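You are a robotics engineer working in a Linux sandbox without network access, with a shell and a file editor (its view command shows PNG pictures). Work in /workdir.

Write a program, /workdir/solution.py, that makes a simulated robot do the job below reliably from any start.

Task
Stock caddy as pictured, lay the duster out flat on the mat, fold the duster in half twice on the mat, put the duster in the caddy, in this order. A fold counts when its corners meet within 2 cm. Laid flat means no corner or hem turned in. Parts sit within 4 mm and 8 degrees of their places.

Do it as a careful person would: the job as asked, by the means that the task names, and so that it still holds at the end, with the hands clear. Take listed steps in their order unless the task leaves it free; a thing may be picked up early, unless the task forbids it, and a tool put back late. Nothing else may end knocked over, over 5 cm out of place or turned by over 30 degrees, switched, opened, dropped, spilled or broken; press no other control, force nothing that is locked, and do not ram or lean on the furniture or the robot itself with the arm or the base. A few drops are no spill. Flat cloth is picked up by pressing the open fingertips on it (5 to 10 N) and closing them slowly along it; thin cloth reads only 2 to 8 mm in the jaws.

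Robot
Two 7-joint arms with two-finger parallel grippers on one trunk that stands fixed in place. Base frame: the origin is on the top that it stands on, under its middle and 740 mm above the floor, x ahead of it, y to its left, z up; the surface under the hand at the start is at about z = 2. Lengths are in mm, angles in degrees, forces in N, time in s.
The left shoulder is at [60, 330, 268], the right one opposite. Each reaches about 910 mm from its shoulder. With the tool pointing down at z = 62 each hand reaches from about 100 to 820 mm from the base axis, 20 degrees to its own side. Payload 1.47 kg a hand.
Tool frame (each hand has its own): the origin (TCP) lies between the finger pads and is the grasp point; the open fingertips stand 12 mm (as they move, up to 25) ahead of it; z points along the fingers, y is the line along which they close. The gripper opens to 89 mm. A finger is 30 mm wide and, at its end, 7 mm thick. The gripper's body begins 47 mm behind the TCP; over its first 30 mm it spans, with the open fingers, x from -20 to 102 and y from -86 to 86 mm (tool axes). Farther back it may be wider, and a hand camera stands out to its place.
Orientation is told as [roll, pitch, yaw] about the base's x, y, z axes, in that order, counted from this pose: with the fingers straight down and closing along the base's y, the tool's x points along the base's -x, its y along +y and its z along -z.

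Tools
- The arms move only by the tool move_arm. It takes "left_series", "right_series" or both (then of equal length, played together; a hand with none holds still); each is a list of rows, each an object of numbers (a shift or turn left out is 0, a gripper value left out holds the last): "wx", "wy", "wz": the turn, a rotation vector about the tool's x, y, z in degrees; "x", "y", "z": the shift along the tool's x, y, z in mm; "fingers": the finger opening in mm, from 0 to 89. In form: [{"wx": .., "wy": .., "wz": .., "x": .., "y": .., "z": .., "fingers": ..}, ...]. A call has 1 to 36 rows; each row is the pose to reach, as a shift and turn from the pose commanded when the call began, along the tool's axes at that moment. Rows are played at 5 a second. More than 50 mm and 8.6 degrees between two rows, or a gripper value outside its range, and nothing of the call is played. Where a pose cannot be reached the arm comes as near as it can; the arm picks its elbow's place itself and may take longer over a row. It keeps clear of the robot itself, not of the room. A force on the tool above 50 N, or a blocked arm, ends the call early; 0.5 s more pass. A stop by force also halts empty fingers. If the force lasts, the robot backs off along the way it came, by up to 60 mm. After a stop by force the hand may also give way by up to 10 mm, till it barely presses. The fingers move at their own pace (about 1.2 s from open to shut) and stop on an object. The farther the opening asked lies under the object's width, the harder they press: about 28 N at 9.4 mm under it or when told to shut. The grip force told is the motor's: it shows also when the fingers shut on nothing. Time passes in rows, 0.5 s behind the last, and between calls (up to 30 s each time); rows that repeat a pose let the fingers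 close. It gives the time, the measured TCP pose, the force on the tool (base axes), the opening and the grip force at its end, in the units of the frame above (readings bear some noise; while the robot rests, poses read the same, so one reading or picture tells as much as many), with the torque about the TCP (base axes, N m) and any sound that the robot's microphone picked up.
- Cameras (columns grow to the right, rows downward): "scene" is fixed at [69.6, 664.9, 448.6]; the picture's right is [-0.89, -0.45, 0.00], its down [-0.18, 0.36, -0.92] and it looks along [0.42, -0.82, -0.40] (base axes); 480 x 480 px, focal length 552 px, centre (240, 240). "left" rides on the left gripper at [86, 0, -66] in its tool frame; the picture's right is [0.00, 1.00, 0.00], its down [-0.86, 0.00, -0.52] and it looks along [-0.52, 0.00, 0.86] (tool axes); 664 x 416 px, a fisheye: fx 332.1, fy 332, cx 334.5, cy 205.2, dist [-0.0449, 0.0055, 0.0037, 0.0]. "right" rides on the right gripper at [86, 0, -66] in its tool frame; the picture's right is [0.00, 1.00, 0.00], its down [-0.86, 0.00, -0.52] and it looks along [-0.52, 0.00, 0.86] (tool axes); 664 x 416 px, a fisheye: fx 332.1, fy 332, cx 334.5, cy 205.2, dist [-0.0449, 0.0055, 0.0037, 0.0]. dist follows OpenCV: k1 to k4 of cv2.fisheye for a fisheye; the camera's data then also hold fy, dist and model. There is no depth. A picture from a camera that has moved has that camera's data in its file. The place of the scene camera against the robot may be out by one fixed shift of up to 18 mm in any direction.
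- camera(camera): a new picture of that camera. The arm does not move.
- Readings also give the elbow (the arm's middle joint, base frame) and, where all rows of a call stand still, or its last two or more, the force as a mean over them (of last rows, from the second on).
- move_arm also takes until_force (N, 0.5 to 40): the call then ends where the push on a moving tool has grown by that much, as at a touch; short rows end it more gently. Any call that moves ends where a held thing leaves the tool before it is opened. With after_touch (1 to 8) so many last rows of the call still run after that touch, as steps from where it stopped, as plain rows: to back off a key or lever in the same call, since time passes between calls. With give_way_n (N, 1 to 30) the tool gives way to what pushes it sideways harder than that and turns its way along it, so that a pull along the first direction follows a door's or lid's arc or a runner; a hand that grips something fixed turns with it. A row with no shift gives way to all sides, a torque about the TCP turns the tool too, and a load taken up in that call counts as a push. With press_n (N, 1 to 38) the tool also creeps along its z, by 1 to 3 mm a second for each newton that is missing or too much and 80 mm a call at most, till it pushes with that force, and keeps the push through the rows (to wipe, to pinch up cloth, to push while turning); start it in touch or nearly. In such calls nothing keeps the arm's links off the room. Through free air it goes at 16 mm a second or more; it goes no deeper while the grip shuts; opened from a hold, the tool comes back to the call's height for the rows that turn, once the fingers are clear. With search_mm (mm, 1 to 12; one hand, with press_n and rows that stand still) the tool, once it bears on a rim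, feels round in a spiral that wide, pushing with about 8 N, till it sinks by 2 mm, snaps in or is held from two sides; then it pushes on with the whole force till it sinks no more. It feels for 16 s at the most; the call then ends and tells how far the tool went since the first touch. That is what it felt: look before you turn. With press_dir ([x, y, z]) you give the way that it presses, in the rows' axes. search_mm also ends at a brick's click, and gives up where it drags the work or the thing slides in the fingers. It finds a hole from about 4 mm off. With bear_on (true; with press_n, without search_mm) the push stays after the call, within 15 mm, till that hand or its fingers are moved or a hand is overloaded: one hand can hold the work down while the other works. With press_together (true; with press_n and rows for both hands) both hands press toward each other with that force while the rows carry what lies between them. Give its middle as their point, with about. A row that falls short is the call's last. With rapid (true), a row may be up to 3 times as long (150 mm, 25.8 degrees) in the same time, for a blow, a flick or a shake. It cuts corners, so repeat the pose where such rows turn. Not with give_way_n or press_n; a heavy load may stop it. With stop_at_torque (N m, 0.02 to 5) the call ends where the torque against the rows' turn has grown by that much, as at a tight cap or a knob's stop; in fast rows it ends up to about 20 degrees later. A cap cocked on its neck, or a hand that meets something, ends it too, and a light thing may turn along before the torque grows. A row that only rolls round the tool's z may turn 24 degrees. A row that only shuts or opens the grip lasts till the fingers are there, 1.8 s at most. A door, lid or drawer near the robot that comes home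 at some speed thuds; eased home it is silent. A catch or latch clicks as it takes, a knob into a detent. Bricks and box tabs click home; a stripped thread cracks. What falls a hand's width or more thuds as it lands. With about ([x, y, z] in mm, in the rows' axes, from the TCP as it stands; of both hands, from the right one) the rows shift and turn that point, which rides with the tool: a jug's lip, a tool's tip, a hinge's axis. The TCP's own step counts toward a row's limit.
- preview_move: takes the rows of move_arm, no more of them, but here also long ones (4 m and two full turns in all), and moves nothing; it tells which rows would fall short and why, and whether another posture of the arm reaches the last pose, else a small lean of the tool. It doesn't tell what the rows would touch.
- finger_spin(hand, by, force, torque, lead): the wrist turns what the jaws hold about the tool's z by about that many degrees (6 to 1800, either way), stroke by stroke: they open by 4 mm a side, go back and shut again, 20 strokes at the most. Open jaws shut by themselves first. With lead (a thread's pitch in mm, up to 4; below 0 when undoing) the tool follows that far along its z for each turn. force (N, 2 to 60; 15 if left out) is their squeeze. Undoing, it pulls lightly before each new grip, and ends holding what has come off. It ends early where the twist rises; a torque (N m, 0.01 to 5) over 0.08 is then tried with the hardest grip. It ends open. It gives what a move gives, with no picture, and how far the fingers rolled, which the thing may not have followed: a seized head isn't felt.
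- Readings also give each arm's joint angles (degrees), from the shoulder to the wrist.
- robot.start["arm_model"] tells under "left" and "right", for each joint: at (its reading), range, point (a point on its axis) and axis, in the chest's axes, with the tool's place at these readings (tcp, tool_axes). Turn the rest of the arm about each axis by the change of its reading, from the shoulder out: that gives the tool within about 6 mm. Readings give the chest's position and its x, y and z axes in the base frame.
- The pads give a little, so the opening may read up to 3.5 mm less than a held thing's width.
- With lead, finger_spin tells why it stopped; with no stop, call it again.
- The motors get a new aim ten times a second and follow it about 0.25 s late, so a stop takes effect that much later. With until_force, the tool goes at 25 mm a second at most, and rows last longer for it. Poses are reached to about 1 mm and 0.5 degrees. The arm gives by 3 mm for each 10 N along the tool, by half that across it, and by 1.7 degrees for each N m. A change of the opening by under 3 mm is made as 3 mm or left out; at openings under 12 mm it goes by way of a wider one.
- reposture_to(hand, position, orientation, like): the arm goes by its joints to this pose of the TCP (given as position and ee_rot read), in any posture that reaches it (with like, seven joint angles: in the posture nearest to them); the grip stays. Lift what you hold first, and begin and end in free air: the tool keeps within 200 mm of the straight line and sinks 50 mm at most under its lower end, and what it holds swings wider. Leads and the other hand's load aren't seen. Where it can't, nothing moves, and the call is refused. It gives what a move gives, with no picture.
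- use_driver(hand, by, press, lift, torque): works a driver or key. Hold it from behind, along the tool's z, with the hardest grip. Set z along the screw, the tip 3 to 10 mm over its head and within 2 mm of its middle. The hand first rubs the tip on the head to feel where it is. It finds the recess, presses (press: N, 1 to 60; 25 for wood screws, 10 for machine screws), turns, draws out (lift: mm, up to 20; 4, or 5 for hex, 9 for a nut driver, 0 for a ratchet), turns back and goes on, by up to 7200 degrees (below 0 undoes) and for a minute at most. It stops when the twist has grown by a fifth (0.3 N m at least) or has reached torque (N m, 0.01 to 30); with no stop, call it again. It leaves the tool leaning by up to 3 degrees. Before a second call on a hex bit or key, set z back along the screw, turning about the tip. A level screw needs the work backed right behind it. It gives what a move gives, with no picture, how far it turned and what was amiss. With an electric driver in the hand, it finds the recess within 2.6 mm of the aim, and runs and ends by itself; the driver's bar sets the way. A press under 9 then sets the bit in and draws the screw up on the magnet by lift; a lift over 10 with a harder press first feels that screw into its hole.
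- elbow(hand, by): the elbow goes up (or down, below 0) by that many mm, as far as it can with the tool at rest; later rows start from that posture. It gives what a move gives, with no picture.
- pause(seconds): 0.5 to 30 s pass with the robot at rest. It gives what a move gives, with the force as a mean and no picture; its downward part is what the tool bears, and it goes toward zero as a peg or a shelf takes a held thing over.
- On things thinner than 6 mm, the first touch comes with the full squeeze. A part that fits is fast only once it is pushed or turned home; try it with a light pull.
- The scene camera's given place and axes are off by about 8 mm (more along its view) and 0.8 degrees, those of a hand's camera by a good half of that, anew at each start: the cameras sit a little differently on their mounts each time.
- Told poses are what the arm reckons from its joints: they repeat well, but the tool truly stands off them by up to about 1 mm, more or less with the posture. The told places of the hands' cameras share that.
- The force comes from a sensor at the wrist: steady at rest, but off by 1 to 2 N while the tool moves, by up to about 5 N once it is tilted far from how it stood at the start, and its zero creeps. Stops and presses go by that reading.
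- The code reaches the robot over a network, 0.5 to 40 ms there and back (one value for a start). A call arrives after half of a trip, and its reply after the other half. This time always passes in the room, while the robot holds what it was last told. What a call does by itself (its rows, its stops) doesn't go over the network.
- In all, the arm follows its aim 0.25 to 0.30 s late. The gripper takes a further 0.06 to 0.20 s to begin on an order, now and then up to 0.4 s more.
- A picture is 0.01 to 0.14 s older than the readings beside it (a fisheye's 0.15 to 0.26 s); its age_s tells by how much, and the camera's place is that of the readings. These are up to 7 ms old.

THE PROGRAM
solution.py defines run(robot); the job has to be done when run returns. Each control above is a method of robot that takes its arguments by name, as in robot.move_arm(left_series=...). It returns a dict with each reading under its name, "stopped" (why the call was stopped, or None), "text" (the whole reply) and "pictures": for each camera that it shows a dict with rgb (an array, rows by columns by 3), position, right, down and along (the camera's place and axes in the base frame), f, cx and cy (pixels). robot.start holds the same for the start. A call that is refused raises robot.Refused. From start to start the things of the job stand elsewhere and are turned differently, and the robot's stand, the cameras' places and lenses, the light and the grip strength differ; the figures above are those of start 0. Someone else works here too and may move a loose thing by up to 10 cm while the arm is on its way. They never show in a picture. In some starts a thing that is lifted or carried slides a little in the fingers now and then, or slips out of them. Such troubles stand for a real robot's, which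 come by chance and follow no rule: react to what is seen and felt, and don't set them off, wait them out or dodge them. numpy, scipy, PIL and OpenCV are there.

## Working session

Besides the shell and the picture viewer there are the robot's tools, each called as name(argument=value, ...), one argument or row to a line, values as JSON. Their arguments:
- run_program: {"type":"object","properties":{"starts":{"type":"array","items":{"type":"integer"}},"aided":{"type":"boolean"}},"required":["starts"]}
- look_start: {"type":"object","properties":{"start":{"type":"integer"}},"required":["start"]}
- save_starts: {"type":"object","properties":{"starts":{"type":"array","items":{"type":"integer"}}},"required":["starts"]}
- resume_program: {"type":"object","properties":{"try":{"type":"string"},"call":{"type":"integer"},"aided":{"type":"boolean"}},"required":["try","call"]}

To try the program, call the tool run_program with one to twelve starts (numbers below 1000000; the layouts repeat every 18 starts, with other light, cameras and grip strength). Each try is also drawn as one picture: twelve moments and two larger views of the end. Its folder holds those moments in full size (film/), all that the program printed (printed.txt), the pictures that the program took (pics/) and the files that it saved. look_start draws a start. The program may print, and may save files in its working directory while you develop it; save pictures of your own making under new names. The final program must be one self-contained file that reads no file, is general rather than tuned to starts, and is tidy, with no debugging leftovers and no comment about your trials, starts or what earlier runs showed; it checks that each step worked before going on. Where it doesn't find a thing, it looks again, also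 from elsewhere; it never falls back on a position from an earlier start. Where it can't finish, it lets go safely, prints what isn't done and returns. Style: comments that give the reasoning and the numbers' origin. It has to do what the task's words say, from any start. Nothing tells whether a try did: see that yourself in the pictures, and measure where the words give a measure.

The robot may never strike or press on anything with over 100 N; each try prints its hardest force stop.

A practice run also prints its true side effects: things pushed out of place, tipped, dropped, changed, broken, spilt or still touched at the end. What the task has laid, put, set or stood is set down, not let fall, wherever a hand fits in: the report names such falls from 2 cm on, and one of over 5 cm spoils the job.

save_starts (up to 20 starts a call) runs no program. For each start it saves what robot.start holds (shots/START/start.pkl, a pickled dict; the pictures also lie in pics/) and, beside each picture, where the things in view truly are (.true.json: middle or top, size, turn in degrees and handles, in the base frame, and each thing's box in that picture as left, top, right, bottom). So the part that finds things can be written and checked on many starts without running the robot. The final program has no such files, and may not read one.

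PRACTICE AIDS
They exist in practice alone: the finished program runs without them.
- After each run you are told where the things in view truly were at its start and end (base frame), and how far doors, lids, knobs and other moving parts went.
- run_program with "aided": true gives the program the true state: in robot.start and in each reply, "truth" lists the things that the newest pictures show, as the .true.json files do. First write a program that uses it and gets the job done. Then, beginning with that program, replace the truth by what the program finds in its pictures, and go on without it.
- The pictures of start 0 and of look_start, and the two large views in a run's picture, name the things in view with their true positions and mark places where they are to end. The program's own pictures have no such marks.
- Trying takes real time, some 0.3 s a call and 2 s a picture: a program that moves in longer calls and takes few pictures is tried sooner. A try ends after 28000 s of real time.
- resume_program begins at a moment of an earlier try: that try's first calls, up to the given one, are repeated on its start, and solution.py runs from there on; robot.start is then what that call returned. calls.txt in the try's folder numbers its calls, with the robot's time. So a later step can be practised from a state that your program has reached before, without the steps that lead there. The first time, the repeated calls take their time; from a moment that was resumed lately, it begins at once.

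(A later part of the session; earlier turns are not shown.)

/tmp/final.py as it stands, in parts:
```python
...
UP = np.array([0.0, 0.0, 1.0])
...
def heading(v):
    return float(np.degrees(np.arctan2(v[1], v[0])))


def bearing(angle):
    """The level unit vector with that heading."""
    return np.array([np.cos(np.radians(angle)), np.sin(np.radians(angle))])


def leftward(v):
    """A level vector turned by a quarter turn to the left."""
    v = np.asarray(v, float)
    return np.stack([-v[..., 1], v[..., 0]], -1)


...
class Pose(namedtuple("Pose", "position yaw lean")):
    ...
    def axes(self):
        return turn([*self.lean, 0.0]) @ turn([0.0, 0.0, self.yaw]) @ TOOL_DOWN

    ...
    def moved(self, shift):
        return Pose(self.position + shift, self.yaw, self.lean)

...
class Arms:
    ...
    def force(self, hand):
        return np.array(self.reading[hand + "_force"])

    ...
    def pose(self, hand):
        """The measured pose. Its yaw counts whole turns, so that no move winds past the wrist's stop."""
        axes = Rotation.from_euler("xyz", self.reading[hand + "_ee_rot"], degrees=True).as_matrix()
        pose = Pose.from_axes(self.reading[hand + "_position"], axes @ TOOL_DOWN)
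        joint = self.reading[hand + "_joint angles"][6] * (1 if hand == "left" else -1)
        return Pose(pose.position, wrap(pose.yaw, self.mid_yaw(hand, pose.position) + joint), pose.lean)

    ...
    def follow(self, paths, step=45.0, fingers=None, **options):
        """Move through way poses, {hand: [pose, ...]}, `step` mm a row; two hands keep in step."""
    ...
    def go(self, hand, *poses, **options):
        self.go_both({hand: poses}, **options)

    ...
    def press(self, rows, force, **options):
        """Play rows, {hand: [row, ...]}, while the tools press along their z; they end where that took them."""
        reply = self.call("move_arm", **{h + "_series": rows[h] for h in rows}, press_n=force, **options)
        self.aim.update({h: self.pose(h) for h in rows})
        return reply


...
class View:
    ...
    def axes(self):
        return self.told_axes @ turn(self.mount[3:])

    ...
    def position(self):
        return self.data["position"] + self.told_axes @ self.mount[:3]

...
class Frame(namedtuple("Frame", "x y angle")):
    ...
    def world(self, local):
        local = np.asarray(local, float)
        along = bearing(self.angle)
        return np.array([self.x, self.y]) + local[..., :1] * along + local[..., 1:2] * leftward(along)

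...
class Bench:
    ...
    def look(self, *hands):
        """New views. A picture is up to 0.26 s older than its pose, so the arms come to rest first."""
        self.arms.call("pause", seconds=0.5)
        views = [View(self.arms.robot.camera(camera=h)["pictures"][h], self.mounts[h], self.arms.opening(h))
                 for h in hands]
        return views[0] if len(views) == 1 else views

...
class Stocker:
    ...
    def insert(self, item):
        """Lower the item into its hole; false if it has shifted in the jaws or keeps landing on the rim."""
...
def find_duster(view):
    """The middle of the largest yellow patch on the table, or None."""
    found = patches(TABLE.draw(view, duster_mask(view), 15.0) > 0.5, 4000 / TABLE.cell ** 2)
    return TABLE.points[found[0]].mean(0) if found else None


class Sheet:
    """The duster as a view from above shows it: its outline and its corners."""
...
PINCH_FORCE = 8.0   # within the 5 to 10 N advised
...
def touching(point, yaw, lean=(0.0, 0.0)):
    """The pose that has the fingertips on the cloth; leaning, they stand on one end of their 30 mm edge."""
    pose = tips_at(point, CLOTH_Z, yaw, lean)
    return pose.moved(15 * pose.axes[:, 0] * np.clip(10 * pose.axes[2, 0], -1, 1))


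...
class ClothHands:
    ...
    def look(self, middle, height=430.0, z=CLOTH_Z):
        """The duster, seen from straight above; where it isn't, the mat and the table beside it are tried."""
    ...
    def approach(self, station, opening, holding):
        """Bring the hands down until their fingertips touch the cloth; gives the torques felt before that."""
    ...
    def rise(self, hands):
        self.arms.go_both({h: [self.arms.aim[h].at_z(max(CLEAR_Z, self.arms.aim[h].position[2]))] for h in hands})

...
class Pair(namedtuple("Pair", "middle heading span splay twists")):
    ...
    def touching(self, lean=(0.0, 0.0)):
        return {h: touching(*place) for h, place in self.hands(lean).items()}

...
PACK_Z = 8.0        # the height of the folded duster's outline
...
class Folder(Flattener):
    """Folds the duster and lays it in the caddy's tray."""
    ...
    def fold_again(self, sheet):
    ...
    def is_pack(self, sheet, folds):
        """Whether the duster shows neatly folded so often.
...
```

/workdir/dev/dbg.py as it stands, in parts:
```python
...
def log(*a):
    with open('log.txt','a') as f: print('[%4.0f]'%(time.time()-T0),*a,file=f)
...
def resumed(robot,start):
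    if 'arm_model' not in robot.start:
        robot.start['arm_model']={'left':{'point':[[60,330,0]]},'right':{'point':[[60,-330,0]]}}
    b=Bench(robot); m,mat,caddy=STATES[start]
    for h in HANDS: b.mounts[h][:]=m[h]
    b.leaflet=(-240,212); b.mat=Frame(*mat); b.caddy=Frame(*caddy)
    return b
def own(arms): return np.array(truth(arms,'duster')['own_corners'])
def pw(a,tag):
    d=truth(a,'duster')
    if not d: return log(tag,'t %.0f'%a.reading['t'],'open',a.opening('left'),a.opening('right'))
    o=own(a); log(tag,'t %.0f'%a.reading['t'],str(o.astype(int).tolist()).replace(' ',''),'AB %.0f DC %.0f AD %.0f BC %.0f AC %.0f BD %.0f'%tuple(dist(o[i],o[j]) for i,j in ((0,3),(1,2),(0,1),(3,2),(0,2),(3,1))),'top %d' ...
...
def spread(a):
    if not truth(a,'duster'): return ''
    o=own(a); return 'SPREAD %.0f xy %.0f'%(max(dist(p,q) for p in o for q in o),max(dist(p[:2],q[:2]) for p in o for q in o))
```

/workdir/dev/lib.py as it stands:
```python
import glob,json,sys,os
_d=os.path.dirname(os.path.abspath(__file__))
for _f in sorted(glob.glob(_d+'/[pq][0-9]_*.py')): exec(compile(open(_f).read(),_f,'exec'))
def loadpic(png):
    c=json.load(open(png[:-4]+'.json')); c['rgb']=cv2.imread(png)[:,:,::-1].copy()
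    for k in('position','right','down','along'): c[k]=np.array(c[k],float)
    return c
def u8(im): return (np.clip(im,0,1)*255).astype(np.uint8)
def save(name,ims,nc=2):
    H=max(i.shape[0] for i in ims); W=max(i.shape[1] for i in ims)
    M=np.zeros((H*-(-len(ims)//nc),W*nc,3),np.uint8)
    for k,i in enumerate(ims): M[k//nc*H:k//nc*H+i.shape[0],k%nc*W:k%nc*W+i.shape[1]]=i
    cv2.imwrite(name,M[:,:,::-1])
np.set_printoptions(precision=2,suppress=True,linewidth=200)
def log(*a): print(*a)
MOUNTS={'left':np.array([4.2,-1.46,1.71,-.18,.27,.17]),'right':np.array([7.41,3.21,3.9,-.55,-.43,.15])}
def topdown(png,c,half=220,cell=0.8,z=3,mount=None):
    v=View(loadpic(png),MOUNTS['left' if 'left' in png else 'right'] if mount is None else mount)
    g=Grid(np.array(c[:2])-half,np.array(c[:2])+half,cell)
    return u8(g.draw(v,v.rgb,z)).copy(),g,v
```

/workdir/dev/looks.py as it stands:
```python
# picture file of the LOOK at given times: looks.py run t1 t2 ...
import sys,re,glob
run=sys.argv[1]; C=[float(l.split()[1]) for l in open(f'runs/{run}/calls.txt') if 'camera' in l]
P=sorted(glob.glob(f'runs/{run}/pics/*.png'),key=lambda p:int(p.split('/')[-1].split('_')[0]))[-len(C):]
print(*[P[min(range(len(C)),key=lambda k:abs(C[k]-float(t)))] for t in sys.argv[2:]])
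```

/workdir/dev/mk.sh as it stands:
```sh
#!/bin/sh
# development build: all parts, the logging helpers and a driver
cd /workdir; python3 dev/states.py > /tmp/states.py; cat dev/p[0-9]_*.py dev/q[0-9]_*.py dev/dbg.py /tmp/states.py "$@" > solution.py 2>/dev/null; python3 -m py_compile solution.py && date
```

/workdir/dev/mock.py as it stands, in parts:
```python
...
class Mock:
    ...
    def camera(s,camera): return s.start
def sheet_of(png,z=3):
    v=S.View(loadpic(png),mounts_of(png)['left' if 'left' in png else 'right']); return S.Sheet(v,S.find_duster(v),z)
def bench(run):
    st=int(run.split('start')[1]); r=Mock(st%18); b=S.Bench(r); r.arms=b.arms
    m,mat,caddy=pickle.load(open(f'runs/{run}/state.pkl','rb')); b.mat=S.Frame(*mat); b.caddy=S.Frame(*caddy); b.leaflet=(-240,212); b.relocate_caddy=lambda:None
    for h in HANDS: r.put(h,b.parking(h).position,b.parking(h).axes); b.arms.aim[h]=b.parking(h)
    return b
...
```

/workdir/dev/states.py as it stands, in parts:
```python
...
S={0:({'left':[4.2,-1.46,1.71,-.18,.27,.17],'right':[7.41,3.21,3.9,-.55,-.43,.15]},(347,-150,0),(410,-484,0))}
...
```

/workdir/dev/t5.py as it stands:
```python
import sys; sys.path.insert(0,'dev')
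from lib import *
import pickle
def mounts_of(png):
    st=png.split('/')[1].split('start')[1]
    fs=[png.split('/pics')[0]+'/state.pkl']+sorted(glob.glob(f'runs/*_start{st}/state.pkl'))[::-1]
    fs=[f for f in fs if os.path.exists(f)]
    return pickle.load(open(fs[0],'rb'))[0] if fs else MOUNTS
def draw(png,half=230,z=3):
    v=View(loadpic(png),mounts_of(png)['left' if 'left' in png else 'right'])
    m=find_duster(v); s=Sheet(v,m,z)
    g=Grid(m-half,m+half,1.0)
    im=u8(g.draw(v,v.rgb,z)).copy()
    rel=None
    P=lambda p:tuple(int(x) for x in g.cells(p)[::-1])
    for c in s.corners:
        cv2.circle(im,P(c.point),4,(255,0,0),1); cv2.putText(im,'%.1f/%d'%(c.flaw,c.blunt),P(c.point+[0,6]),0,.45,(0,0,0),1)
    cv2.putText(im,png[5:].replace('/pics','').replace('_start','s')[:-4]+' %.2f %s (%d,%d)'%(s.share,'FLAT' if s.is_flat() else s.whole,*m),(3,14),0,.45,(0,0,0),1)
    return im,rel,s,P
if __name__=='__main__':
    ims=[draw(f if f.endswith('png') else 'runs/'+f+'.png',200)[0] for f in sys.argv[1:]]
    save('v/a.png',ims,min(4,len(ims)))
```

```bash
cd /workdir && cat dev/states.py; awk '$2>583 && $2<646' runs/085_start25/calls.txt | tr '\n' ';'; grep -m1 STOCKED runs/085_start25/log.txt; cat dev/x9.py | head -40; grep -n 'level\|squared' runs/085_start25/log.txt | head -20 | cut -c1-150; cat dev/mock.py | head -50
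```

```text
import glob,pickle
S={0:({'left':[4.2,-1.46,1.71,-.18,.27,.17],'right':[7.41,3.21,3.9,-.55,-.43,.15]},(347,-150,0),(410,-484,0))}
for f in sorted(glob.glob('/workdir/runs/*/state.pkl')):
    st=int(f.split('start')[1].split('/')[0])
    if st==0: continue
    m,a,c=pickle.load(open(f,'rb'))
    S[st]=({h:[round(float(x),3) for x in v] for h,v in m.items()},tuple(round(float(x),2) for x in a),tuple(round(float(x),2) for x in c))
print('STATES =',S)
279 585.3 s move_arm;280 586.5 s move_arm;281 587.4 s move_arm;282 590.8 s move_arm;283 594.0 s move_arm;284 595.1 s pause;285 595.1 s camera;286 599.4 s move_arm;287 604.8 s move_arm;288 606.5 s move_arm;289 608.5 s reposture_to;290 609.3 s move_arm;291 610.3 s pause;292 613.1 s move_arm;293 616.8 s move_arm;294 617.6 s move_arm;295 623.9 s move_arm;296 629.7 s move_arm;297 630.7 s move_arm;298 634.0 s move_arm;299 635.2 s move_arm;300 636.3 s move_arm;301 640.5 s move_arm;302 644.3 s move_arm;303 645.4 s pause;304 645.4 s camera;[ 348] STOCKED 212.2 (-230.85598377281946, 205.14401622718054)
def drive(robot):
    b=resumed(robot,11); b.leaflet=(-240,196); f=Folder(b); a=b.arms
    v=b.look('left'); s=Sheet(v,find_duster(v),PACK_Z); pw(a,'start')
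    f.tail=np.array([0.,-1]); f.longer_end=np.array([1.,0]); b.relocate_caddy=lambda:0
    s=f.fold_again(s); f.is_pack(s,2)
    def best(plans,o):
        pl=[p for m,c,p in plans if p.args[1:]==(88,35,-10,0)]; L=[f.leeway(p(),0.) for p in pl]; log('leeways',L); return pl[int(np.argmax(L))]
    f.best=best; c0=f.carry
    def carry(st,step):
        if len(st)==19: c0(st[:10],step); pw(a,'quarter'); a.robot.camera(camera='right'); c0(st[10:],step)
        else: c0(st,step)
    f.carry=carry
    s=f.stow(s); f.is_pack(s,2); log(f.in_tray(s))
45:[ 389]   level l0.6 l0.5
52:[ 593]   level l-1.0 r0.7 l-1.2 r0.3 l-0.9 r0.3 l-0.1 r0.2
61:[ 826]   level l0.9 r-0.7 l1.0 r-0.5 l0.1 r0.0
98:[1332]   level l-0.2 r-0.7 l-0.1 r0.2
105:[1460] squared from [ 76. -18. -63. 147. -22.  46. -59.] in 2.0 t=608.5 right [409.7, -247.6, 109.9] [-1.8, -0.1, -90.7] F [-0.2, -0.3, -0.3] open
113:[1613]   level l0.9 l0.8 l0.4
120:[1786]   level l-0.8 r0.8 l-0.8 r0.8 l-0.3 r-0.1
129:[1977] squared from [  9. -12.  44. 148.  13.  42. 123.] in 1.6 t=773.1 right [285.9, -44.8, 110.1] [-0.1, 0.1, 99.1] F [-0.6, -0.1, -0.5] open 30
130:[2003]   level l-1.0 r0.0 l0.1 r-0.3
139:[2147] squared from [  88.  -29.  -34.  162.  -22.   46. -105.] in 1.4 t=835.3 right [214.1, -85.6, 110.1] [0.1, 0.2, -0.4] F [-0.4, -0.1, 0.1] op
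165:[2455] squared from [-12. -23.  33. 158.  18.  43.  98.] in 1.3 t=1001.5 right [356.8, -230.8, 109.8] [0.0, 0.0, 86.8] F [-0.1, -0.2, -0.2] open 4
166:[2475]   level l-0.4 r-0.5
173:[2614] squared from [ 64. -12. -51. 146. -13.  44. -67.] in 1.8 t=1057.2 right [414.0, -244.3, 109.7] [-1.9, -0.1, -89.6] F [-0.3, -0.4, 0.2] open
181:[2740]   level l0.4
188:[2895] squared from [ 39.  38. -34.  88.  25.  85.   2.] in 1.4 t=1138.8 left [551.0, 190.2, 111.0] [0.2, -24.1, -176.0] F [0.6, 0.3, -0.3] open 2
189:[2903] squared from [ 44.  31.  19. 101. -44.  44.  86.] in 1.2 t=1145.0 right [420.5, 181.2, 110.0] [0.0, 23.8, -175.5] F [0.0, -0.4, -0.4] open 
190:[2947]   level l-0.8 r0.5 l-1.1 r-0.0 l-0.9 r-0.0 l-0.9 r0.0 l0.3 r0.1
199:[3173]   level l-0.1 r-1.0 l-0.7 r-0.7 l-0.3 r0.4
209:[3358] squared from [ 38. -39. -38. 166. -31.  51. -62.] in 1.5 t=1273.0 left [319.3, 314.6, 109.9] [0.1, -0.1, 91.4] F [0.0, 0.4, 0.9] open 29.9 
210:[3386]   level l-0.7 r-0.5 l-0.1 r-0.4
# a stand-in robot that goes where it is told; catches slips in the code
import sys; sys.path.insert(0,'dev')
from t5 import *
import lib, time, collections
import solution as S
S.log=lambda *a: print('   ',*[str(x)[:150] for x in a]) if 'v' in sys.argv else None
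class Mock:
    class Refused(Exception): pass
    def __init__(s,st):
        s.start=pickle.load(open(f'shots/{st}/start.pkl','rb')); s.r={k:v for k,v in s.start.items() if k not in('arm_model','truth')}; s.r['stopped']=None; s.n=collections.Counter(); s.arms=None; s.thick=2.2
    def put(s,h,p,ax):
        s.r[h+'_position']=list(p); s.r[h+'_ee_rot']=list(Rotation.from_matrix(ax@TOOL_DOWN).as_euler('xyz',degrees=True))
        q=list(s.r[h+'_joint angles']); pose=Pose.from_axes(p,ax); side=1 if h=='left' else -1
        q[6]=side*wrap(pose.yaw-s.arms.mid_yaw(h,pose.position)); q[2]=q[4]=0; s.r[h+'_joint angles']=q
    def move_arm(s,**k):
        for h in HANDS:
            rows=k.get(h+'_series')
            if not rows: continue
            assert 1<=len(rows)<=36; import json; json.dumps(rows)
            prev=np.zeros(3); pr=np.eye(3)
            for r in rows:
                d=np.array([r.get(c,0) for c in 'xyz']); R=turn([r.get(c,0) for c in ('wx','wy','wz')])
                assert dist(d,prev)<=50 and np.degrees(Rotation.from_matrix(pr.T@R).magnitude())<=8.6,(h,d,prev); prev,pr=d,R
                if 'fingers' in r: assert 0<=r['fingers']<=89; s.r[h+'_opening']=max(r['fingers'],s.thick)
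            a=s.arms.aim[h]; p=a.position+a.axes@d
            if 'until_force' in k and p[2]<28: p[2]=28
            s.put(h,p,a.axes@R)
        s.r['t']+=.5+.2*len(rows or k['left_series']); return dict(s.r)
    def pause(s,seconds): s.r['t']+=seconds; return dict(s.r)
    def reposture_to(s,**k): return dict(s.r)
    def camera(s,camera): return s.start
def sheet_of(png,z=3):
    v=S.View(loadpic(png),mounts_of(png)['left' if 'left' in png else 'right']); return S.Sheet(v,S.find_duster(v),z)
def bench(run):
    st=int(run.split('start')[1]); r=Mock(st%18); b=S.Bench(r); r.arms=b.arms
    m,mat,caddy=pickle.load(open(f'runs/{run}/state.pkl','rb')); b.mat=S.Frame(*mat); b.caddy=S.Frame(*caddy); b.leaflet=(-240,212); b.relocate_caddy=lambda:None
    for h in HANDS: r.put(h,b.parking(h).position,b.parking(h).axes); b.arms.aim[h]=b.parking(h)
    return b
if __name__=='__main__':
    import subprocess,re
    run=sys.argv[1]; b=bench(run); f=S.Folder(b)
    pics=subprocess.run(['python3','dev/looks.py',run,*re.findall(r'LOOK [\d.]+ t (\d+)',open(f'runs/{run}/log.txt',errors='ignore').read())[:int(os.environ.get('N',14))]],capture_output=True,text=True).stdout.split()
    sheets=[sheet_of(p) for p in pics]; print([round(s.share,2) for s in sheets])
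    for i,s in enumerate(sheets):
        f.look=lambda *a:s
        def attempt(name,fn):
            t=time.time(); t0=b.arms.reading['t']
            try: r=fn(); r='none' if r is None else 'ok'
            except S.Trouble as why: r=str(why)
            print(i,round(s.share,2),name,r,'%.1fs cpu %.0f sim'%(time.time()-t,b.arms.reading['t']-t0))
```

```bash
cd /workdir && cat > dev/e7h.py <<'E'
def setup(robot):
    b=resumed(robot,25); b.leaflet=(-231,205); f=Folder(b); a=b.arms
    v=b.look('left'); s=Sheet(v,find_duster(v),PACK_Z); pw(a,'start')
    f.tail=-bearing(b.mat.angle); f.longer_end=np.array([0.,-1])
    return b,f,a,s
def probes(f,s,ds,mid=True):
    a=f.arms; O=s.box.world(np.array([-1,1])*s.size/2); diag=bearing(s.box.angle-45); yaw=heading(diag)-90
    first=True
    for d in ds:
        p=touching(O+(d-7)*diag,yaw)
        if first: f.approach({'right':p},0.,()); first=False
        else:
            a.go('right',a.aim['right'].moved(UP*28),p.moved(UP*28)); a.follow({'right':[p.moved(UP*-8)]},step=5.,until_force=2.5)
        z0=a.reading['right_position'][2]; f0=a.force('right')[2]
        a.press({'right':[{'z':0.}]*5},PINCH_FORCE)
        c=own(a); now=a.pose('right'); tip=now.position+25*now.axes[:,2]
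        log('probe d',d,'z %.2f F %.1f (z0 %.2f F %.1f)'%(tip[2],a.force('right')[2],z0-25,f0),now.lean,'corners beyond centre',((c[:,:2]-tip[:2])@diag).round(),'lat',((c[:,:2]-tip[:2])@leftward(diag)).round(),'z',c[:,2],'t',a.reading['t'])
    f.rise(['right']); pw(a,'probed')
def watch(f):
    c0=f.carry
    def carry(st,step):
        for k in range(len(st)):
            c0(st[k:k+1],step); pw(f.arms,'  st %s'%f.arms.aim['right'].position.astype(int))
            if len(st)>3 and k%2==0: f.arms.robot.camera(camera='right'); f.arms.robot.camera(camera='scene')
    f.carry=carry
E
cat > dev/e7.py <<'E'
def drive(robot):
    b,f,a,s=setup(robot); watch(f)
    sh=f.shut
    def shut(h): pw(a,'swept'); a.robot.camera(camera='right'); sh(h); a.robot.camera(camera='right')
    f.shut=shut
    m=f.fold_again(s); s=f.look(m,280.,PACK_Z); f.is_pack(s,2)
    probes(f,s,(18,24,30,45,97,-25))
E
sh dev/mk.sh dev/e7h.py dev/e7.py; python3 - <<'E'
import sys; sys.path.insert(0,'dev'); sys.argv=['x']
from mock import *
import subprocess
b=bench('085_start25'); f=S.Folder(b); a=b.arms
s=sheet_of('runs/085_start25/pics/349_left.png',8); print(s.box,s.size)
S.own=lambda a: np.zeros((4,3)); S.log=print
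S.probes(f,s,(18,24))
E
```

```text
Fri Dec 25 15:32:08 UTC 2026
Frame(x=358.54296875, y=-57.25348663330078, angle=-0.8303451538085938) [141.13 137.94]
probe d 18 z 3.00 F 0.0 (z0 3.00 F 0.0) [ 0. -0.] corners beyond centre [-203. -203. -203. -203.] lat [-216. -216. -216. -216.] z [0. 0. 0. 0.] t 9.100000000000001
probe d 24 z 3.00 F 0.0 (z0 3.00 F 0.0) [ 0. -0.] corners beyond centre [-209. -209. -209. -209.] lat [-216. -216. -216. -216.] z [0. 0. 0. 0.] t 13.600000000000001
probed t 15 open 88.8 2.2
```

resume_program(
  try="085_start25",
  call=283,
  aided=true,
)

```text
start 25: the program ran to its end; ended at 686 s after 61 calls; force stops 0; side effects: none; picture: runs/086_start25/film.png
truly, at the start (base frame, mm): screen spray middle [451.0, 214.0, 58.0], turned 72.0 degrees; swab tube middle [541.0, 110.0, 45.0], turned -105.0 degrees; air blower middle [470.0, 146.0, 54.0], turned -159.0 degrees; keyboard brush middle [340.0, 80.0, 48.0], turned -101.0 degrees; putty pot middle [552.0, 161.0, 30.0], turned 98.0 degrees; duster middle [253.0, 138.0, 20.0], its own corners [[342.0, 182.0, 5.0], [339.0, 108.0, 11.0], [184.0, 137.0, 2.0], [230.0, 216.0, 1.0]], 23% lying open; mat top [347.0, -150.0, 2.0], turned -90.0 degrees; caddy top [288.0, -475.0, 4.0], turned -90.0 degrees; leaflet middle [640.0, -164.0, 133.0], turned -89.0 degrees; caddy middle [317.0, -475.0, 15.0], turned -90.0 degrees
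truly, at the end (base frame, mm): screen spray middle [414.0, -386.0, 62.0], turned 43.0 degrees; swab tube middle [414.0, -428.0, 49.0], turned -115.0 degrees; air blower middle [413.0, -478.0, 58.0], turned 171.0 degrees; keyboard brush middle [414.0, -527.0, 52.0], turned -131.0 degrees; putty pot middle [414.0, -568.0, 34.0], turned 68.0 degrees; duster middle [360.0, -52.0, 8.0], its own corners [[293.0, 13.0, 5.0], [325.0, -21.0, 8.0], [287.0, 3.0, 6.0], [287.0, 2.0, 3.0]], 27% lying open; mat top [347.0, -150.0, 2.0], turned -90.0 degrees; caddy top [288.0, -475.0, 4.0], turned -90.0 degrees; red t-shirt middle [348.0, 587.0, 30.0], its own corners (two of the hem, then the upper outer ends) [[313.0, 598.0, 2.0], [323.0, 656.0, 2.0], [304.0, 619.0, 23.0], [383.0, 587.0, 2.0]], the middle of its top edge [382.0, 650.0, 2.0], 21% lying open; leaflet middle [641.0, -164.0, 133.0], turned -89.0 degrees
```

```bash
cd /workdir; cut -c1-210 runs/086_start25/log.txt | sed -E 's/AB .*(top [0-9]+).*/\1/'; ls runs/086_start25/pics/*.png | tr '\n' ' '
```

```text
[1167] clock 15:53:07
[1170] start t 595 [[296,-268,5],[286,-261,10],[285,9,9],[287,4,7]] top 22
[1170] SWING (-1, -1, 15) [{'r': ([410, -247, 27], -90)}, {'r': ([421, -10, 37], -270)}]
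[1186] squared from [ 74. -18. -62. 146. -21.  46. -60.] in 2.0 t=608.6 right [410.4, -247.5, 110.3] [-1.7, -0.1, -90.7] F [-0.2, -0.1, -0.5] open 38.1 0.0 q [14, -8, -1, 147, 0, 43, -76] 
[1207] swept t 616 [[297,-269,3],[288,-262,7],[285,9,9],[287,4,7]] top 18
[1222] pinched [2.4] from [12.8] t 620 [[298,-268,6],[294,-256,7],[287,3,9],[288,3,7]] top 20
[1228]   st [ 395 -239   59] t 621 [[298,-268,6],[302,-256,6],[286,3,9],[288,3,7]] top 47
[1237]   st [ 359 -208   83] t 622 [[300,-269,5],[313,-255,4],[286,3,9],[288,3,7]] top 74
[1244]   st [ 335 -181   83] t 624 [[299,-269,3],[324,-244,7],[286,3,9],[288,3,7]] top 74
[1253]   st [ 322 -154   78] t 625 [[294,-267,9],[319,-220,3],[286,3,9],[288,3,7]] top 69
[1258]   st [ 317 -123   73] t 626 [[260,-220,2],[296,-192,11],[286,3,9],[288,3,7]] top 64
[1267]   st [325 -88  71] t 628 [[240,-166,2],[281,-148,13],[286,3,9],[288,3,7]] top 61
[1273]   st [345 -58  71] t 629 [[239,-106,2],[281,-104,8],[286,3,9],[288,3,7]] top 61
[1280]   st [367 -41  71] t 630 [[252,-59,2],[291,-69,8],[287,3,10],[288,3,7]] top 61
[1289]   st [399 -17  68] t 632 [[279,-5,3],[314,-29,9],[288,4,6],[288,4,4]] top 58
[1295]   st [411 -12  51] t 634 [[284,2,6],[318,-25,9],[288,4,6],[288,3,4]] top 41
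[1301]   st [421 -10  37] t 635 [[295,14,6],[327,-20,9],[288,4,7],[288,3,4]] top 30
[1309] let go t 637 [[295,14,6],[326,-21,8],[287,4,7],[288,3,4]] top 33
[1321] LOOK 0.25 t 646 [[295,14,6],[326,-21,8],[287,4,7],[288,3,4]] top 33
[1321]     False [125. 124. 130. 136.] [ 9. 16. 13.  3.] 7.8 S.SS [359. -53.  -1.] [141. 137.] [0.1, 1.4, 1.6, 2.6]
[1321]   PACK 2 [0. 4.] 0.959 [ 9. 16. 13.  3.] SPREAD 47 xy 47
[1345] probe d 18 z 3.80 F 7.7 (z0 4.50 F 1.3) [-0.07 -0.07] corners beyond centre [-6. 41. -3. -3.] lat [  1.  -1. -12. -13.] z [3. 7. 2. 2.] t 661.0
[1359] probe d 24 z 4.10 F 8.5 (z0 4.90 F 1.4) [ 0.35 -0.08] corners beyond centre [-12.  35.  -9.  -9.] lat [  2.  -0. -11. -11.] z [3. 7. 3. 2.] t 665.5
[1372] probe d 30 z 4.30 F 8.2 (z0 5.00 F 1.3) [-0.14  0.  ] corners beyond centre [-18.  30. -15. -15.] lat [  1.  -0. -11. -12.] z [4. 7. 3. 2.] t 670.0
[1387] probe d 45 z 5.20 F 7.3 (z0 5.60 F 1.8) [-0.14 -0.14] corners beyond centre [-33.  14. -30. -30.] lat [  0.  -1. -12. -13.] z [6. 5. 5. 2.] t 674.4
[1406] probe d 97 z 4.30 F 7.7 (z0 4.80 F 2.0) [ 0. -0.] corners beyond centre [-85. -38. -82. -81.] lat [ -0.  -1. -12. -12.] z [6. 7. 6. 4.] t 679.1
[1416] probe d -25 z 1.00 F 7.6 (z0 1.10 F 1.0) [-0.21  0.07] corners beyond centre [36. 83. 39. 40.] lat [  1.   0. -10. -11.] z [5. 8. 6. 3.] t 685.0
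[1417] probed t 686 [[293,13,5],[325,-21,8],[287,3,6],[287,2,3]] top 33
runs/086_start25/pics/330_left.png runs/086_start25/pics/339_right.png runs/086_start25/pics/342_right.png runs/086_start25/pics/344_right.png runs/086_start25/pics/345_scene.png runs/086_start25/pics/348_right.png runs/086_start25/pics/349_scene.png runs/086_start25/pics/352_right.png runs/086_start25/pics/353_scene.png runs/086_start25/pics/356_right.png runs/086_start25/pics/357_scene.png runs/086_start25/pics/367_left.png 
```

```bash
cd /workdir && cat > dev/m2.py <<'E'
import sys,glob,cv2,numpy as np
from PIL import Image
run=sys.argv[1]; P=sorted(glob.glob(f'runs/{run}/pics/*.png'),key=lambda p:int(p.split('/')[-1].split('_')[0]))
if len(sys.argv)>2: P=[p for p in P if p.split('/')[-1].split('_')[0] in sys.argv[2:]]
T=[]
for p in P:
    im=np.array(Image.open(p).convert('RGB'))
    if 'scene' in p:
        h=cv2.cvtColor(im,cv2.COLOR_RGB2HSV); m=(h[...,0]>17)&(h[...,0]<32)&(h[...,1]>110)
        n,l,s,c=cv2.connectedComponentsWithStats(m.astype('uint8')); k=1+np.argmax(s[1:,4]); x,y=c[k].astype(int)
        im=cv2.resize(np.pad(im,((200,200),(200,200),(0,0)))[y+200-62:y+200+42,x+200-83:x+200+83],(664,416),interpolation=cv2.INTER_CUBIC)
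    im=np.ascontiguousarray(im); cv2.putText(im,p.split('/')[-1],(5,20),0,.7,(255,0,0),2); T.append(im)
while len(T)%3: T.append(T[0]*0)
Image.fromarray(np.vstack([np.hstack(T[k:k+3]) for k in range(0,len(T),3)])).save('/tmp/a.png')
E
python3 dev/m2.py 086_start25
```

```text
(no output)
```

View /tmp/a.png

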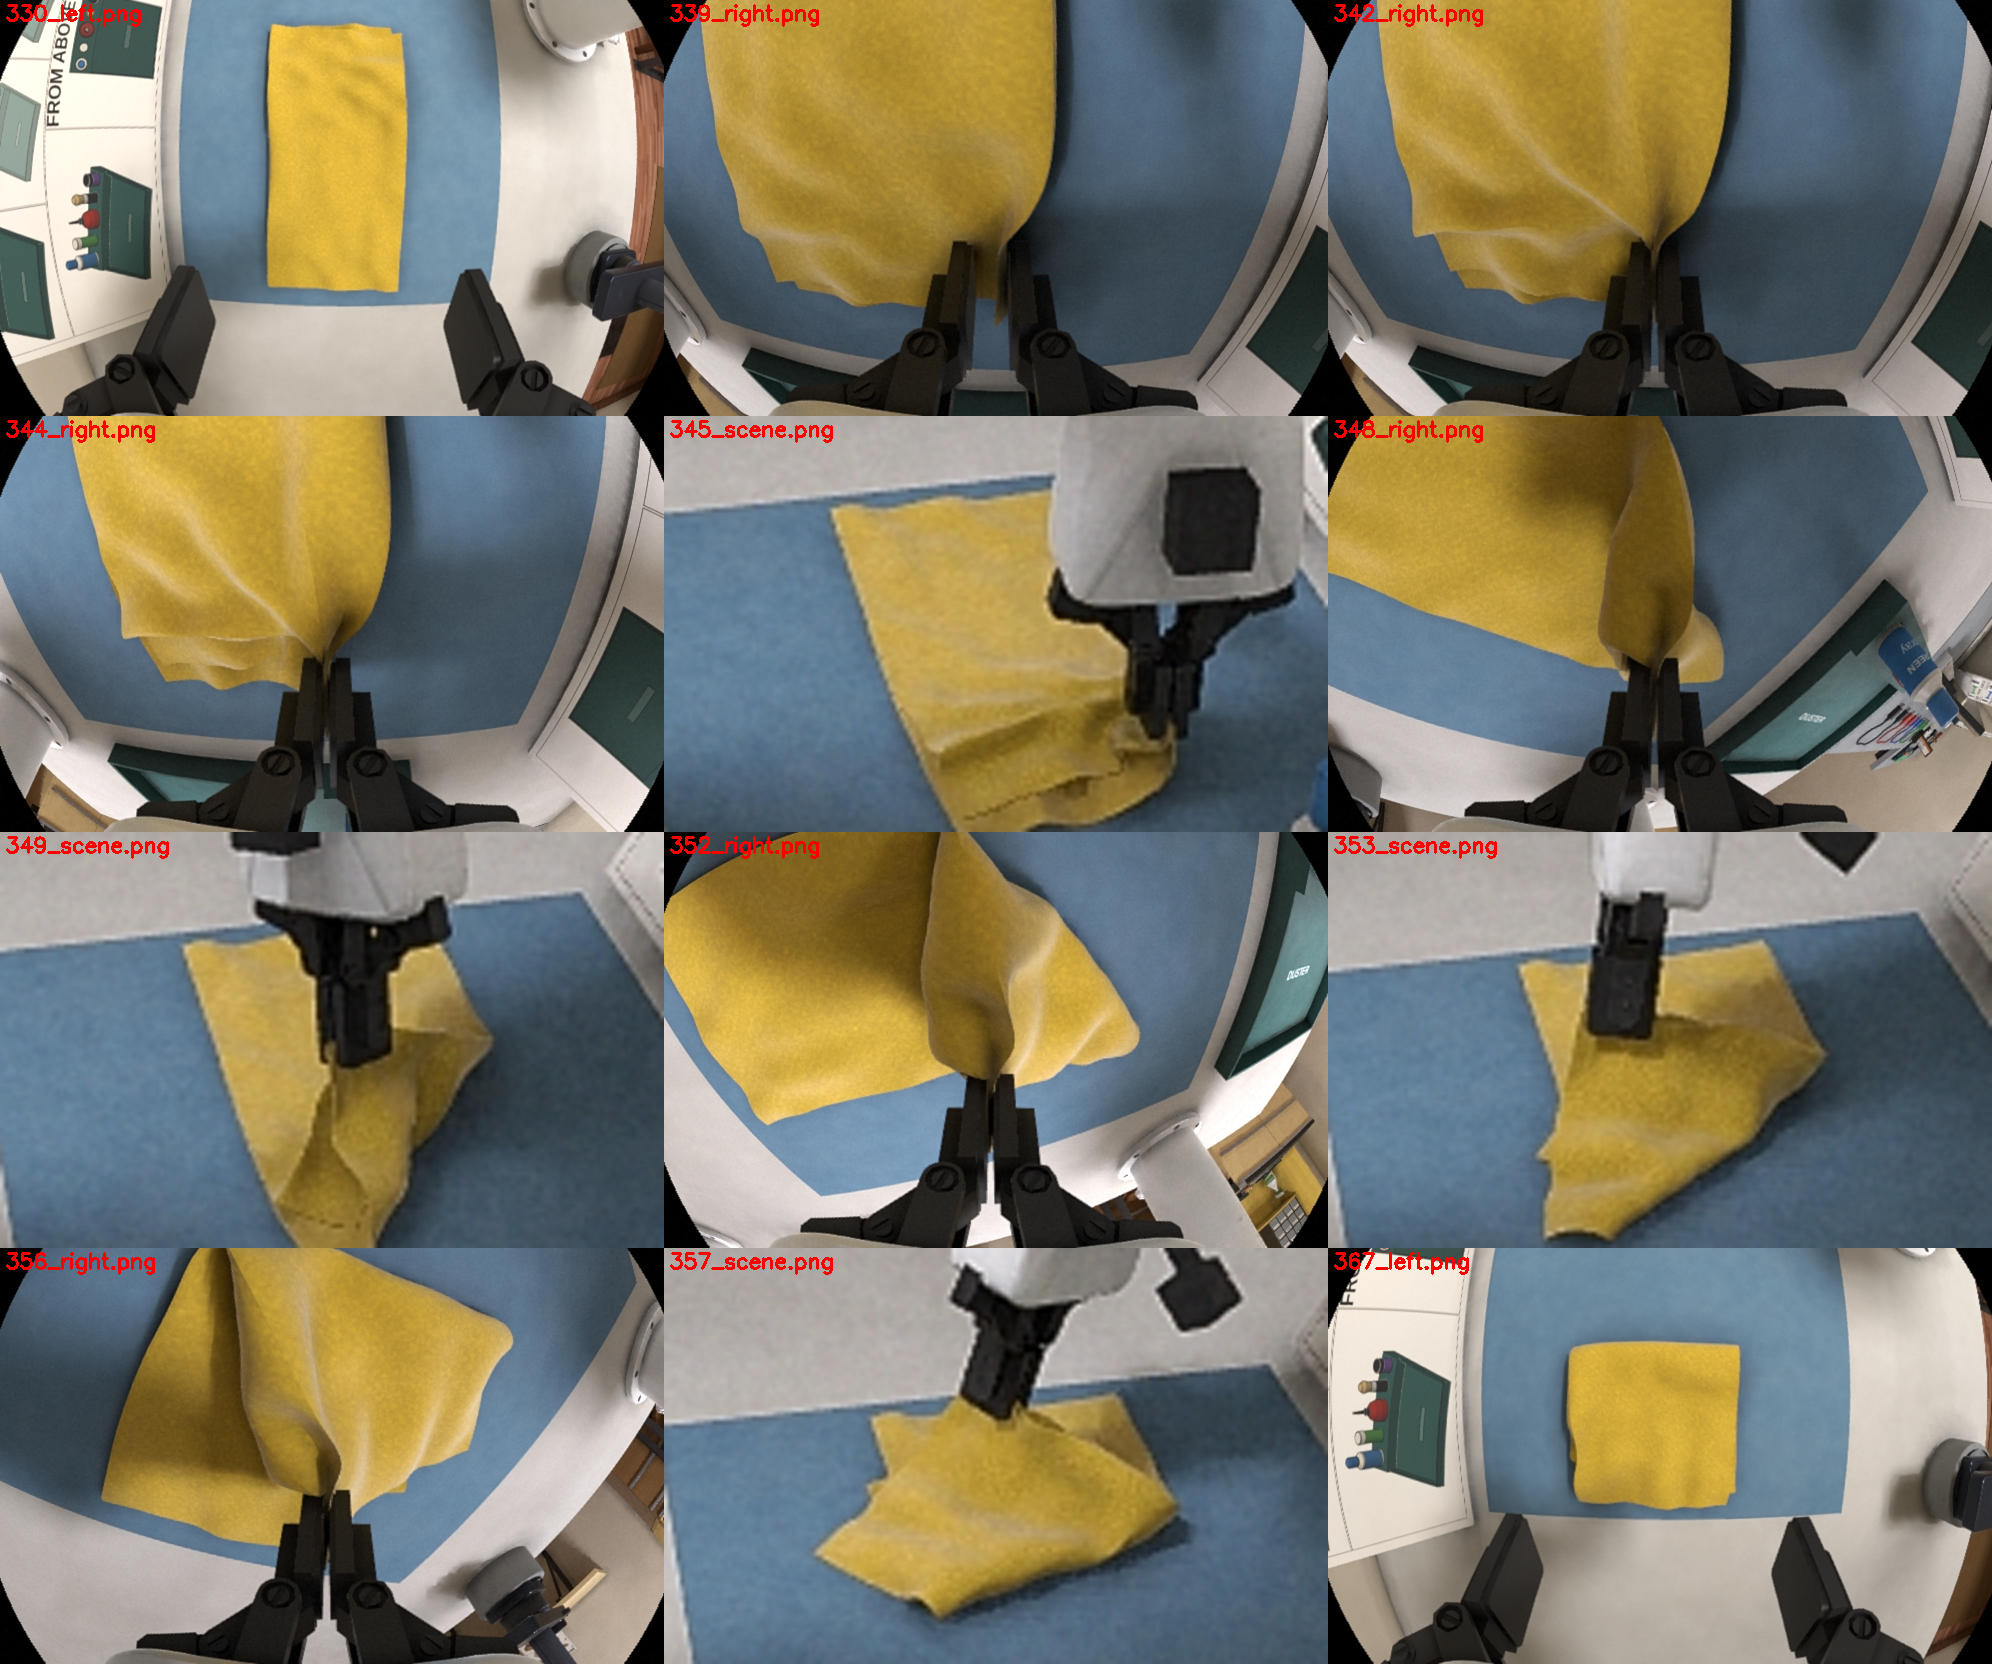

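```bash
cd /workdir && for r in 063 064 065 066 067 068 069; do echo "== $r"; grep -A9 -E '^SWING =|^SWING=' runs/${r}_start11/solution.py | grep -E '^SWING|^   +\(|^LANDING' | cut -c1-200; sed -n '/^def drive/,$p' runs/${r}_start11/solution.py | grep -E 'for .* in \(\(' | cut -c1-220; sed -E 's/AB .*(top [0-9]+).*/\1/' runs/${r}_start11/log.txt | grep -E '\[\[' | cut -c8-110 | head -9; done
```

```text
== 063
start t 577 [[202,-138,7],[211,-137,7],[485,-134,6],[476,-137,4]] top 18
half t 605 [[204,-128,7],[212,-130,6],[483,-127,6],[474,-130,4]] top 18
gathered t 610 [[211,-117,6],[218,-119,6],[480,-116,6],[469,-119,4]] top 29
pinched [4.0] from [13.0] t 618 [[212,-117,5],[219,-120,6],[479,-115,6],[468,-117,4]] top 32
up10 t 621 [[214,-117,5],[221,-120,6],[479,-115,6],[468,-117,4]] top 40
straddle t 624 [[214,-117,5],[221,-120,6],[479,-115,6],[468,-117,4]] top 40
shut2 t 650 [[231,-134,5],[233,-131,4],[478,-115,6],[455,-128,2]] top 41
up60 t 652 [[261,-140,5],[264,-137,4],[452,-116,6],[427,-129,2]] top 93
hung t 659 [[256,-170,32],[268,-158,28],[298,-138,2],[285,-159,32]] top 164
== 064
    f.carry([{'right':tips_at(end-g_*fw,MAT_Z+z,yaw,back)} for g_,z in ((hang+35,hang-3),(hang/2+35,hang/2+10))],step=18.); see(b,'half',HANDS)
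    f.carry([{'right':tips_at(end-g_*fw,MAT_Z+z,yaw,back)} for g_,z in ((45,24),(0,9))],step=18.); see(b,'down',HANDS)
start t 577 [[202,-138,7],[211,-137,7],[485,-134,6],[476,-137,4]] top 18
gathered t 600 [[226,-128,7],[232,-129,6],[473,-127,6],[457,-128,4]] top 31
pinched [3.2] from [13.0] t 604 [[228,-128,5],[234,-130,5],[476,-124,6],[460,-126,4]] top 32
up70 t 606 [[263,-131,4],[269,-132,2],[447,-123,6],[426,-126,5]] top 97
hung t 611 [[239,-124,29],[251,-112,26],[278,-92,3],[276,-107,28]] top 169
half t 614 [[244,-125,2],[246,-126,2],[273,-94,8],[286,-105,11]] top 91
down t 617 [[303,-118,3],[307,-118,2],[296,-99,2],[348,-111,3]] top 36
end t 621 [[302,-122,3],[307,-120,2],[296,-101,2],[349,-111,4]] top 33
== 065
    f.carry([both(E-g,MAT_Z+z,20) for g,z in ((hang+35,hang-3),(45,24),(0,9))],step=18.); see(b,'down')
start t 577 [[202,-138,7],[211,-137,7],[485,-134,6],[476,-137,4]] top 18
pinched [3.6] from [12.2] t 608 [[213,-115,5],[220,-119,6],[478,-114,6],[468,-117,4]] top 32
up45 t 610 [[226,-115,4],[233,-118,4],[471,-108,6],[460,-112,4]] top 70
up65 t 612 [[240,-117,3],[248,-119,2],[461,-106,5],[449,-109,4]] top 90
up85 t 614 [[263,-121,4],[271,-122,2],[442,-104,5],[431,-106,4]] top 110
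straddle t 618 [[263,-121,4],[271,-122,2],[442,-104,5],[431,-106,4]] top 110
shut2 t 622 [[267,-124,4],[274,-124,2],[442,-104,5],[431,-107,4]] top 110
hung t 627 [[245,-144,48],[253,-142,50],[277,-110,7],[272,-125,37]] top 174
down t 631 [[328,-148,8],[335,-149,7],[296,-118,2],[334,-135,3]] top 40
== 066
start t 577 [[202,-138,7],[211,-137,7],[485,-134,6],[476,-137,4]] top 18
pinched [2.5] from [13.3] t 604 [[202,-136,7],[211,-137,6],[481,-142,5],[472,-144,4]] top 19
held t 605 [[202,-136,7],[211,-137,6],[481,-142,5],[472,-144,4]] top 19
leg0 t 609 [[202,-137,7],[211,-137,6],[483,-136,6],[473,-134,5]] top 76
leg1 t 612 [[202,-137,7],[211,-137,6],[439,-172,10],[429,-166,8]] top 60
== 067
start t 577 [[202,-138,7],[211,-137,7],[485,-134,6],[476,-137,4]] top 18
pinched [2.5] from [14.0] t 604 [[202,-136,7],[210,-137,7],[481,-143,5],[472,-144,4]] top 19
held t 605 [[202,-136,7],[210,-137,7],[481,-143,5],[472,-144,4]] top 19
leg0 t 609 [[202,-136,7],[210,-137,6],[483,-136,6],[473,-133,5]] top 75
leg1 t 612 [[202,-136,7],[210,-137,6],[438,-173,9],[429,-166,8]] top 60
leg2 t 615 [[202,-136,7],[210,-137,6],[313,-195,2],[307,-185,5]] top 47
leg3 t 618 [[181,-116,3],[191,-120,3],[214,-149,4],[214,-140,6]] top 22
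end t 623 [[181,-115,3],[191,-120,4],[214,-149,4],[214,-140,7]] top 19
== 068
    for q in ((26,45,20),(14,28,20),(4,14,20)):
start t 577 [[202,-138,7],[211,-137,7],[485,-134,6],[476,-137,4]] top 18
pinched [2.5] from [13.0] t 604 [[203,-136,8],[211,-136,7],[483,-141,6],[474,-143,4]] top 19
145 t 612 [[202,-135,6],[211,-136,6],[274,-181,2],[269,-170,3]] top 59
fin (26, 45, 20) t 614 [[198,-130,4],[211,-136,4],[223,-159,3],[225,-150,6]] top 56
fin (14, 28, 20) t 617 [[198,-130,2],[210,-136,2],[214,-152,6],[216,-143,8]] top 39
fin (4, 14, 20) t 619 [[196,-128,2],[209,-135,2],[207,-146,7],[209,-137,9]] top 26
released t 621 [[196,-128,2],[209,-135,2],[208,-146,8],[209,-137,9]] top 23
LOOK 0.26 t 629 [[196,-128,2],[209,-135,2],[208,-146,8],[209,-137,9]] top 23
pinched [3.6] from [14.8] t 660 [[195,-127,2],[208,-133,2],[209,-143,8],[209,-136,9]] top 34
== 069
start t 577 [[202,-138,7],[211,-137,7],[485,-134,6],[476,-137,4]] top 18
pinched [2.5] from [13.3] t 604 [[202,-136,7],[211,-137,7],[482,-142,5],[472,-143,4]] top 19
down t 614 [[195,-128,3],[209,-135,2],[198,-136,8],[200,-126,10]] top 26
released t 616 [[196,-128,3],[209,-135,3],[199,-136,9],[200,-127,10]] top 20
pinched [10.4] from [12.2] t 634 [[195,-130,2],[209,-136,2],[201,-137,8],[200,-129,10]] top 25
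held t 636 [[195,-130,2],[209,-136,2],[201,-137,8],[200,-129,10]] top 25
hung t 641 [[203,-116,2],[213,-114,21],[146,-129,46],[197,-112,3]] top 168
down t 645 [[197,-110,4],[261,-83,2],[212,-143,2],[194,-102,16]] top 68
released t 647 [[197,-110,4],[261,-83,2],[212,-144,2],[194,-102,16]] top 68
```

```bash
cd /workdir && cat > dev/e7h.py <<'E'
def setup(robot):
    b=resumed(robot,25); b.leaflet=(-231,205); f=Folder(b); a=b.arms
    v=b.look('left'); s=Sheet(v,find_duster(v),PACK_Z); pw(a,'start')
    f.tail=-bearing(b.mat.angle); f.longer_end=np.array([0.,-1])
    return b,f,a,s
def watch(f,pics=()):
    c0=f.carry
    def carry(st,step):
        if len(st)<4: return c0(st,step)
        for k in range(0,len(st),2):
            c0(st[k:k+2],step); pw(f.arms,'  st %s'%f.arms.aim['right'].position.astype(int))
            if k in pics: f.arms.robot.camera(camera='right'); f.arms.robot.camera(camera='scene')
    f.carry=carry
E
cat > dev/e7.py <<'E'
SWING = ((12, 22, 5, 0.3), (35, 36, 10, 1), (55, 38, 10, 1), (72, 40, 10, 1), (90, 42, 10, 1), (110, 44, 10, 1), (130, 46, 10, 1), (145, 48, 10, 1))
def drive(robot):
    b,f,a,s=setup(robot); watch(f,(2,))
    m=f.fold_again(s); log(spread(a))
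E
sh dev/mk.sh dev/e7h.py dev/e7.py; cat > dev/l.sh <<'E'
r=$(ls -d /workdir/runs/* | tail -1); echo $r; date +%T; cut -c1-210 $r/log.txt | sed -E 's/AB .*(top [0-9]+) [0-9.]+/\1/; s/ open [0-9. ]+$//' | grep -v squared
E
```

```text
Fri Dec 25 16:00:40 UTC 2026
```

resume_program(
  try="085_start25",
  call=283,
  aided=true,
)

```text
start 25: the program ran to its end; ended at 636 s after 21 calls; force stops 0; side effects: none; picture: runs/087_start25/film.png
truly, at the start (base frame, mm): screen spray middle [451.0, 214.0, 58.0], turned 72.0 degrees; swab tube middle [541.0, 110.0, 45.0], turned -105.0 degrees; air blower middle [470.0, 146.0, 54.0], turned -159.0 degrees; keyboard brush middle [340.0, 80.0, 48.0], turned -101.0 degrees; putty pot middle [552.0, 161.0, 30.0], turned 98.0 degrees; duster middle [253.0, 138.0, 20.0], its own corners [[342.0, 182.0, 5.0], [339.0, 108.0, 11.0], [184.0, 137.0, 2.0], [230.0, 216.0, 1.0]], 23% lying open; mat top [347.0, -150.0, 2.0], turned -90.0 degrees; caddy top [288.0, -475.0, 4.0], turned -90.0 degrees; leaflet middle [640.0, -164.0, 133.0], turned -89.0 degrees; caddy middle [317.0, -475.0, 15.0], turned -90.0 degrees
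truly, at the end (base frame, mm): screen spray middle [414.0, -386.0, 62.0], turned 43.0 degrees; swab tube middle [414.0, -428.0, 49.0], turned -115.0 degrees; air blower middle [413.0, -478.0, 58.0], turned 171.0 degrees; keyboard brush middle [414.0, -527.0, 52.0], turned -131.0 degrees; putty pot middle [414.0, -568.0, 34.0], turned 68.0 degrees; duster middle [361.0, -53.0, 8.0], its own corners [[293.0, 9.0, 8.0], [343.0, 23.0, 4.0], [289.0, 6.0, 7.0], [288.0, 3.0, 5.0]], 26% lying open; mat top [347.0, -150.0, 2.0], turned -90.0 degrees; caddy top [288.0, -475.0, 4.0], turned -90.0 degrees; leaflet middle [641.0, -164.0, 133.0], turned -89.0 degrees; red t-shirt middle [348.0, 587.0, 30.0], its own corners (two of the hem, then the upper outer ends) [[313.0, 598.0, 2.0], [323.0, 656.0, 2.0], [304.0, 619.0, 23.0], [383.0, 587.0, 2.0]], the middle of its top edge [382.0, 650.0, 2.0], 21% lying open
```

```bash
sh /workdir/dev/l.sh
```

```text
/workdir/runs/087_start25
16:03:57
[   3] clock 16:01:09
[   6] start t 595 [[296,-268,5],[286,-261,10],[285,9,9],[287,4,7]] top 22
[   6] SWING (-1, -1, 15) [{'r': ([410, -247, 27], -90)}, {'r': ([421, -10, 37], -270)}]
[  70] pinched [2.7] from [12.8] t 623 [[299,-269,4],[293,-260,7],[286,4,9],[288,3,7]] top 20
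[  78]   st [ 351 -215   59] t 625 [[298,-269,7],[299,-262,10],[286,4,9],[288,3,7]] top 48
[  87]   st [ 316 -156   63] t 627 [[295,-267,9],[302,-237,28],[286,4,9],[288,3,7]] top 53
[  98]   st [323 -87  67] t 629 [[240,-174,2],[256,-111,6],[286,4,9],[288,3,7]] top 57
[ 106]   st [367 -41  71] t 631 [[251,-62,2],[295,-22,12],[287,4,10],[288,3,8]] top 60
[ 127] let go t 636 [[293,9,8],[343,23,4],[289,6,7],[288,3,5]] top 32
[ 127] SPREAD 59 xy 59
```

```bash
cd /workdir && cat > dev/e7.py <<'E'
def drive(robot):
    b,f,a,s=setup(robot); watch(f,(0,)); f.longer_end=np.array([0.,1])
    m=f.fold_again(s); log(spread(a))
E
sh dev/mk.sh dev/e7h.py dev/e7.py
```

```text
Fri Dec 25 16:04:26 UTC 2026
```

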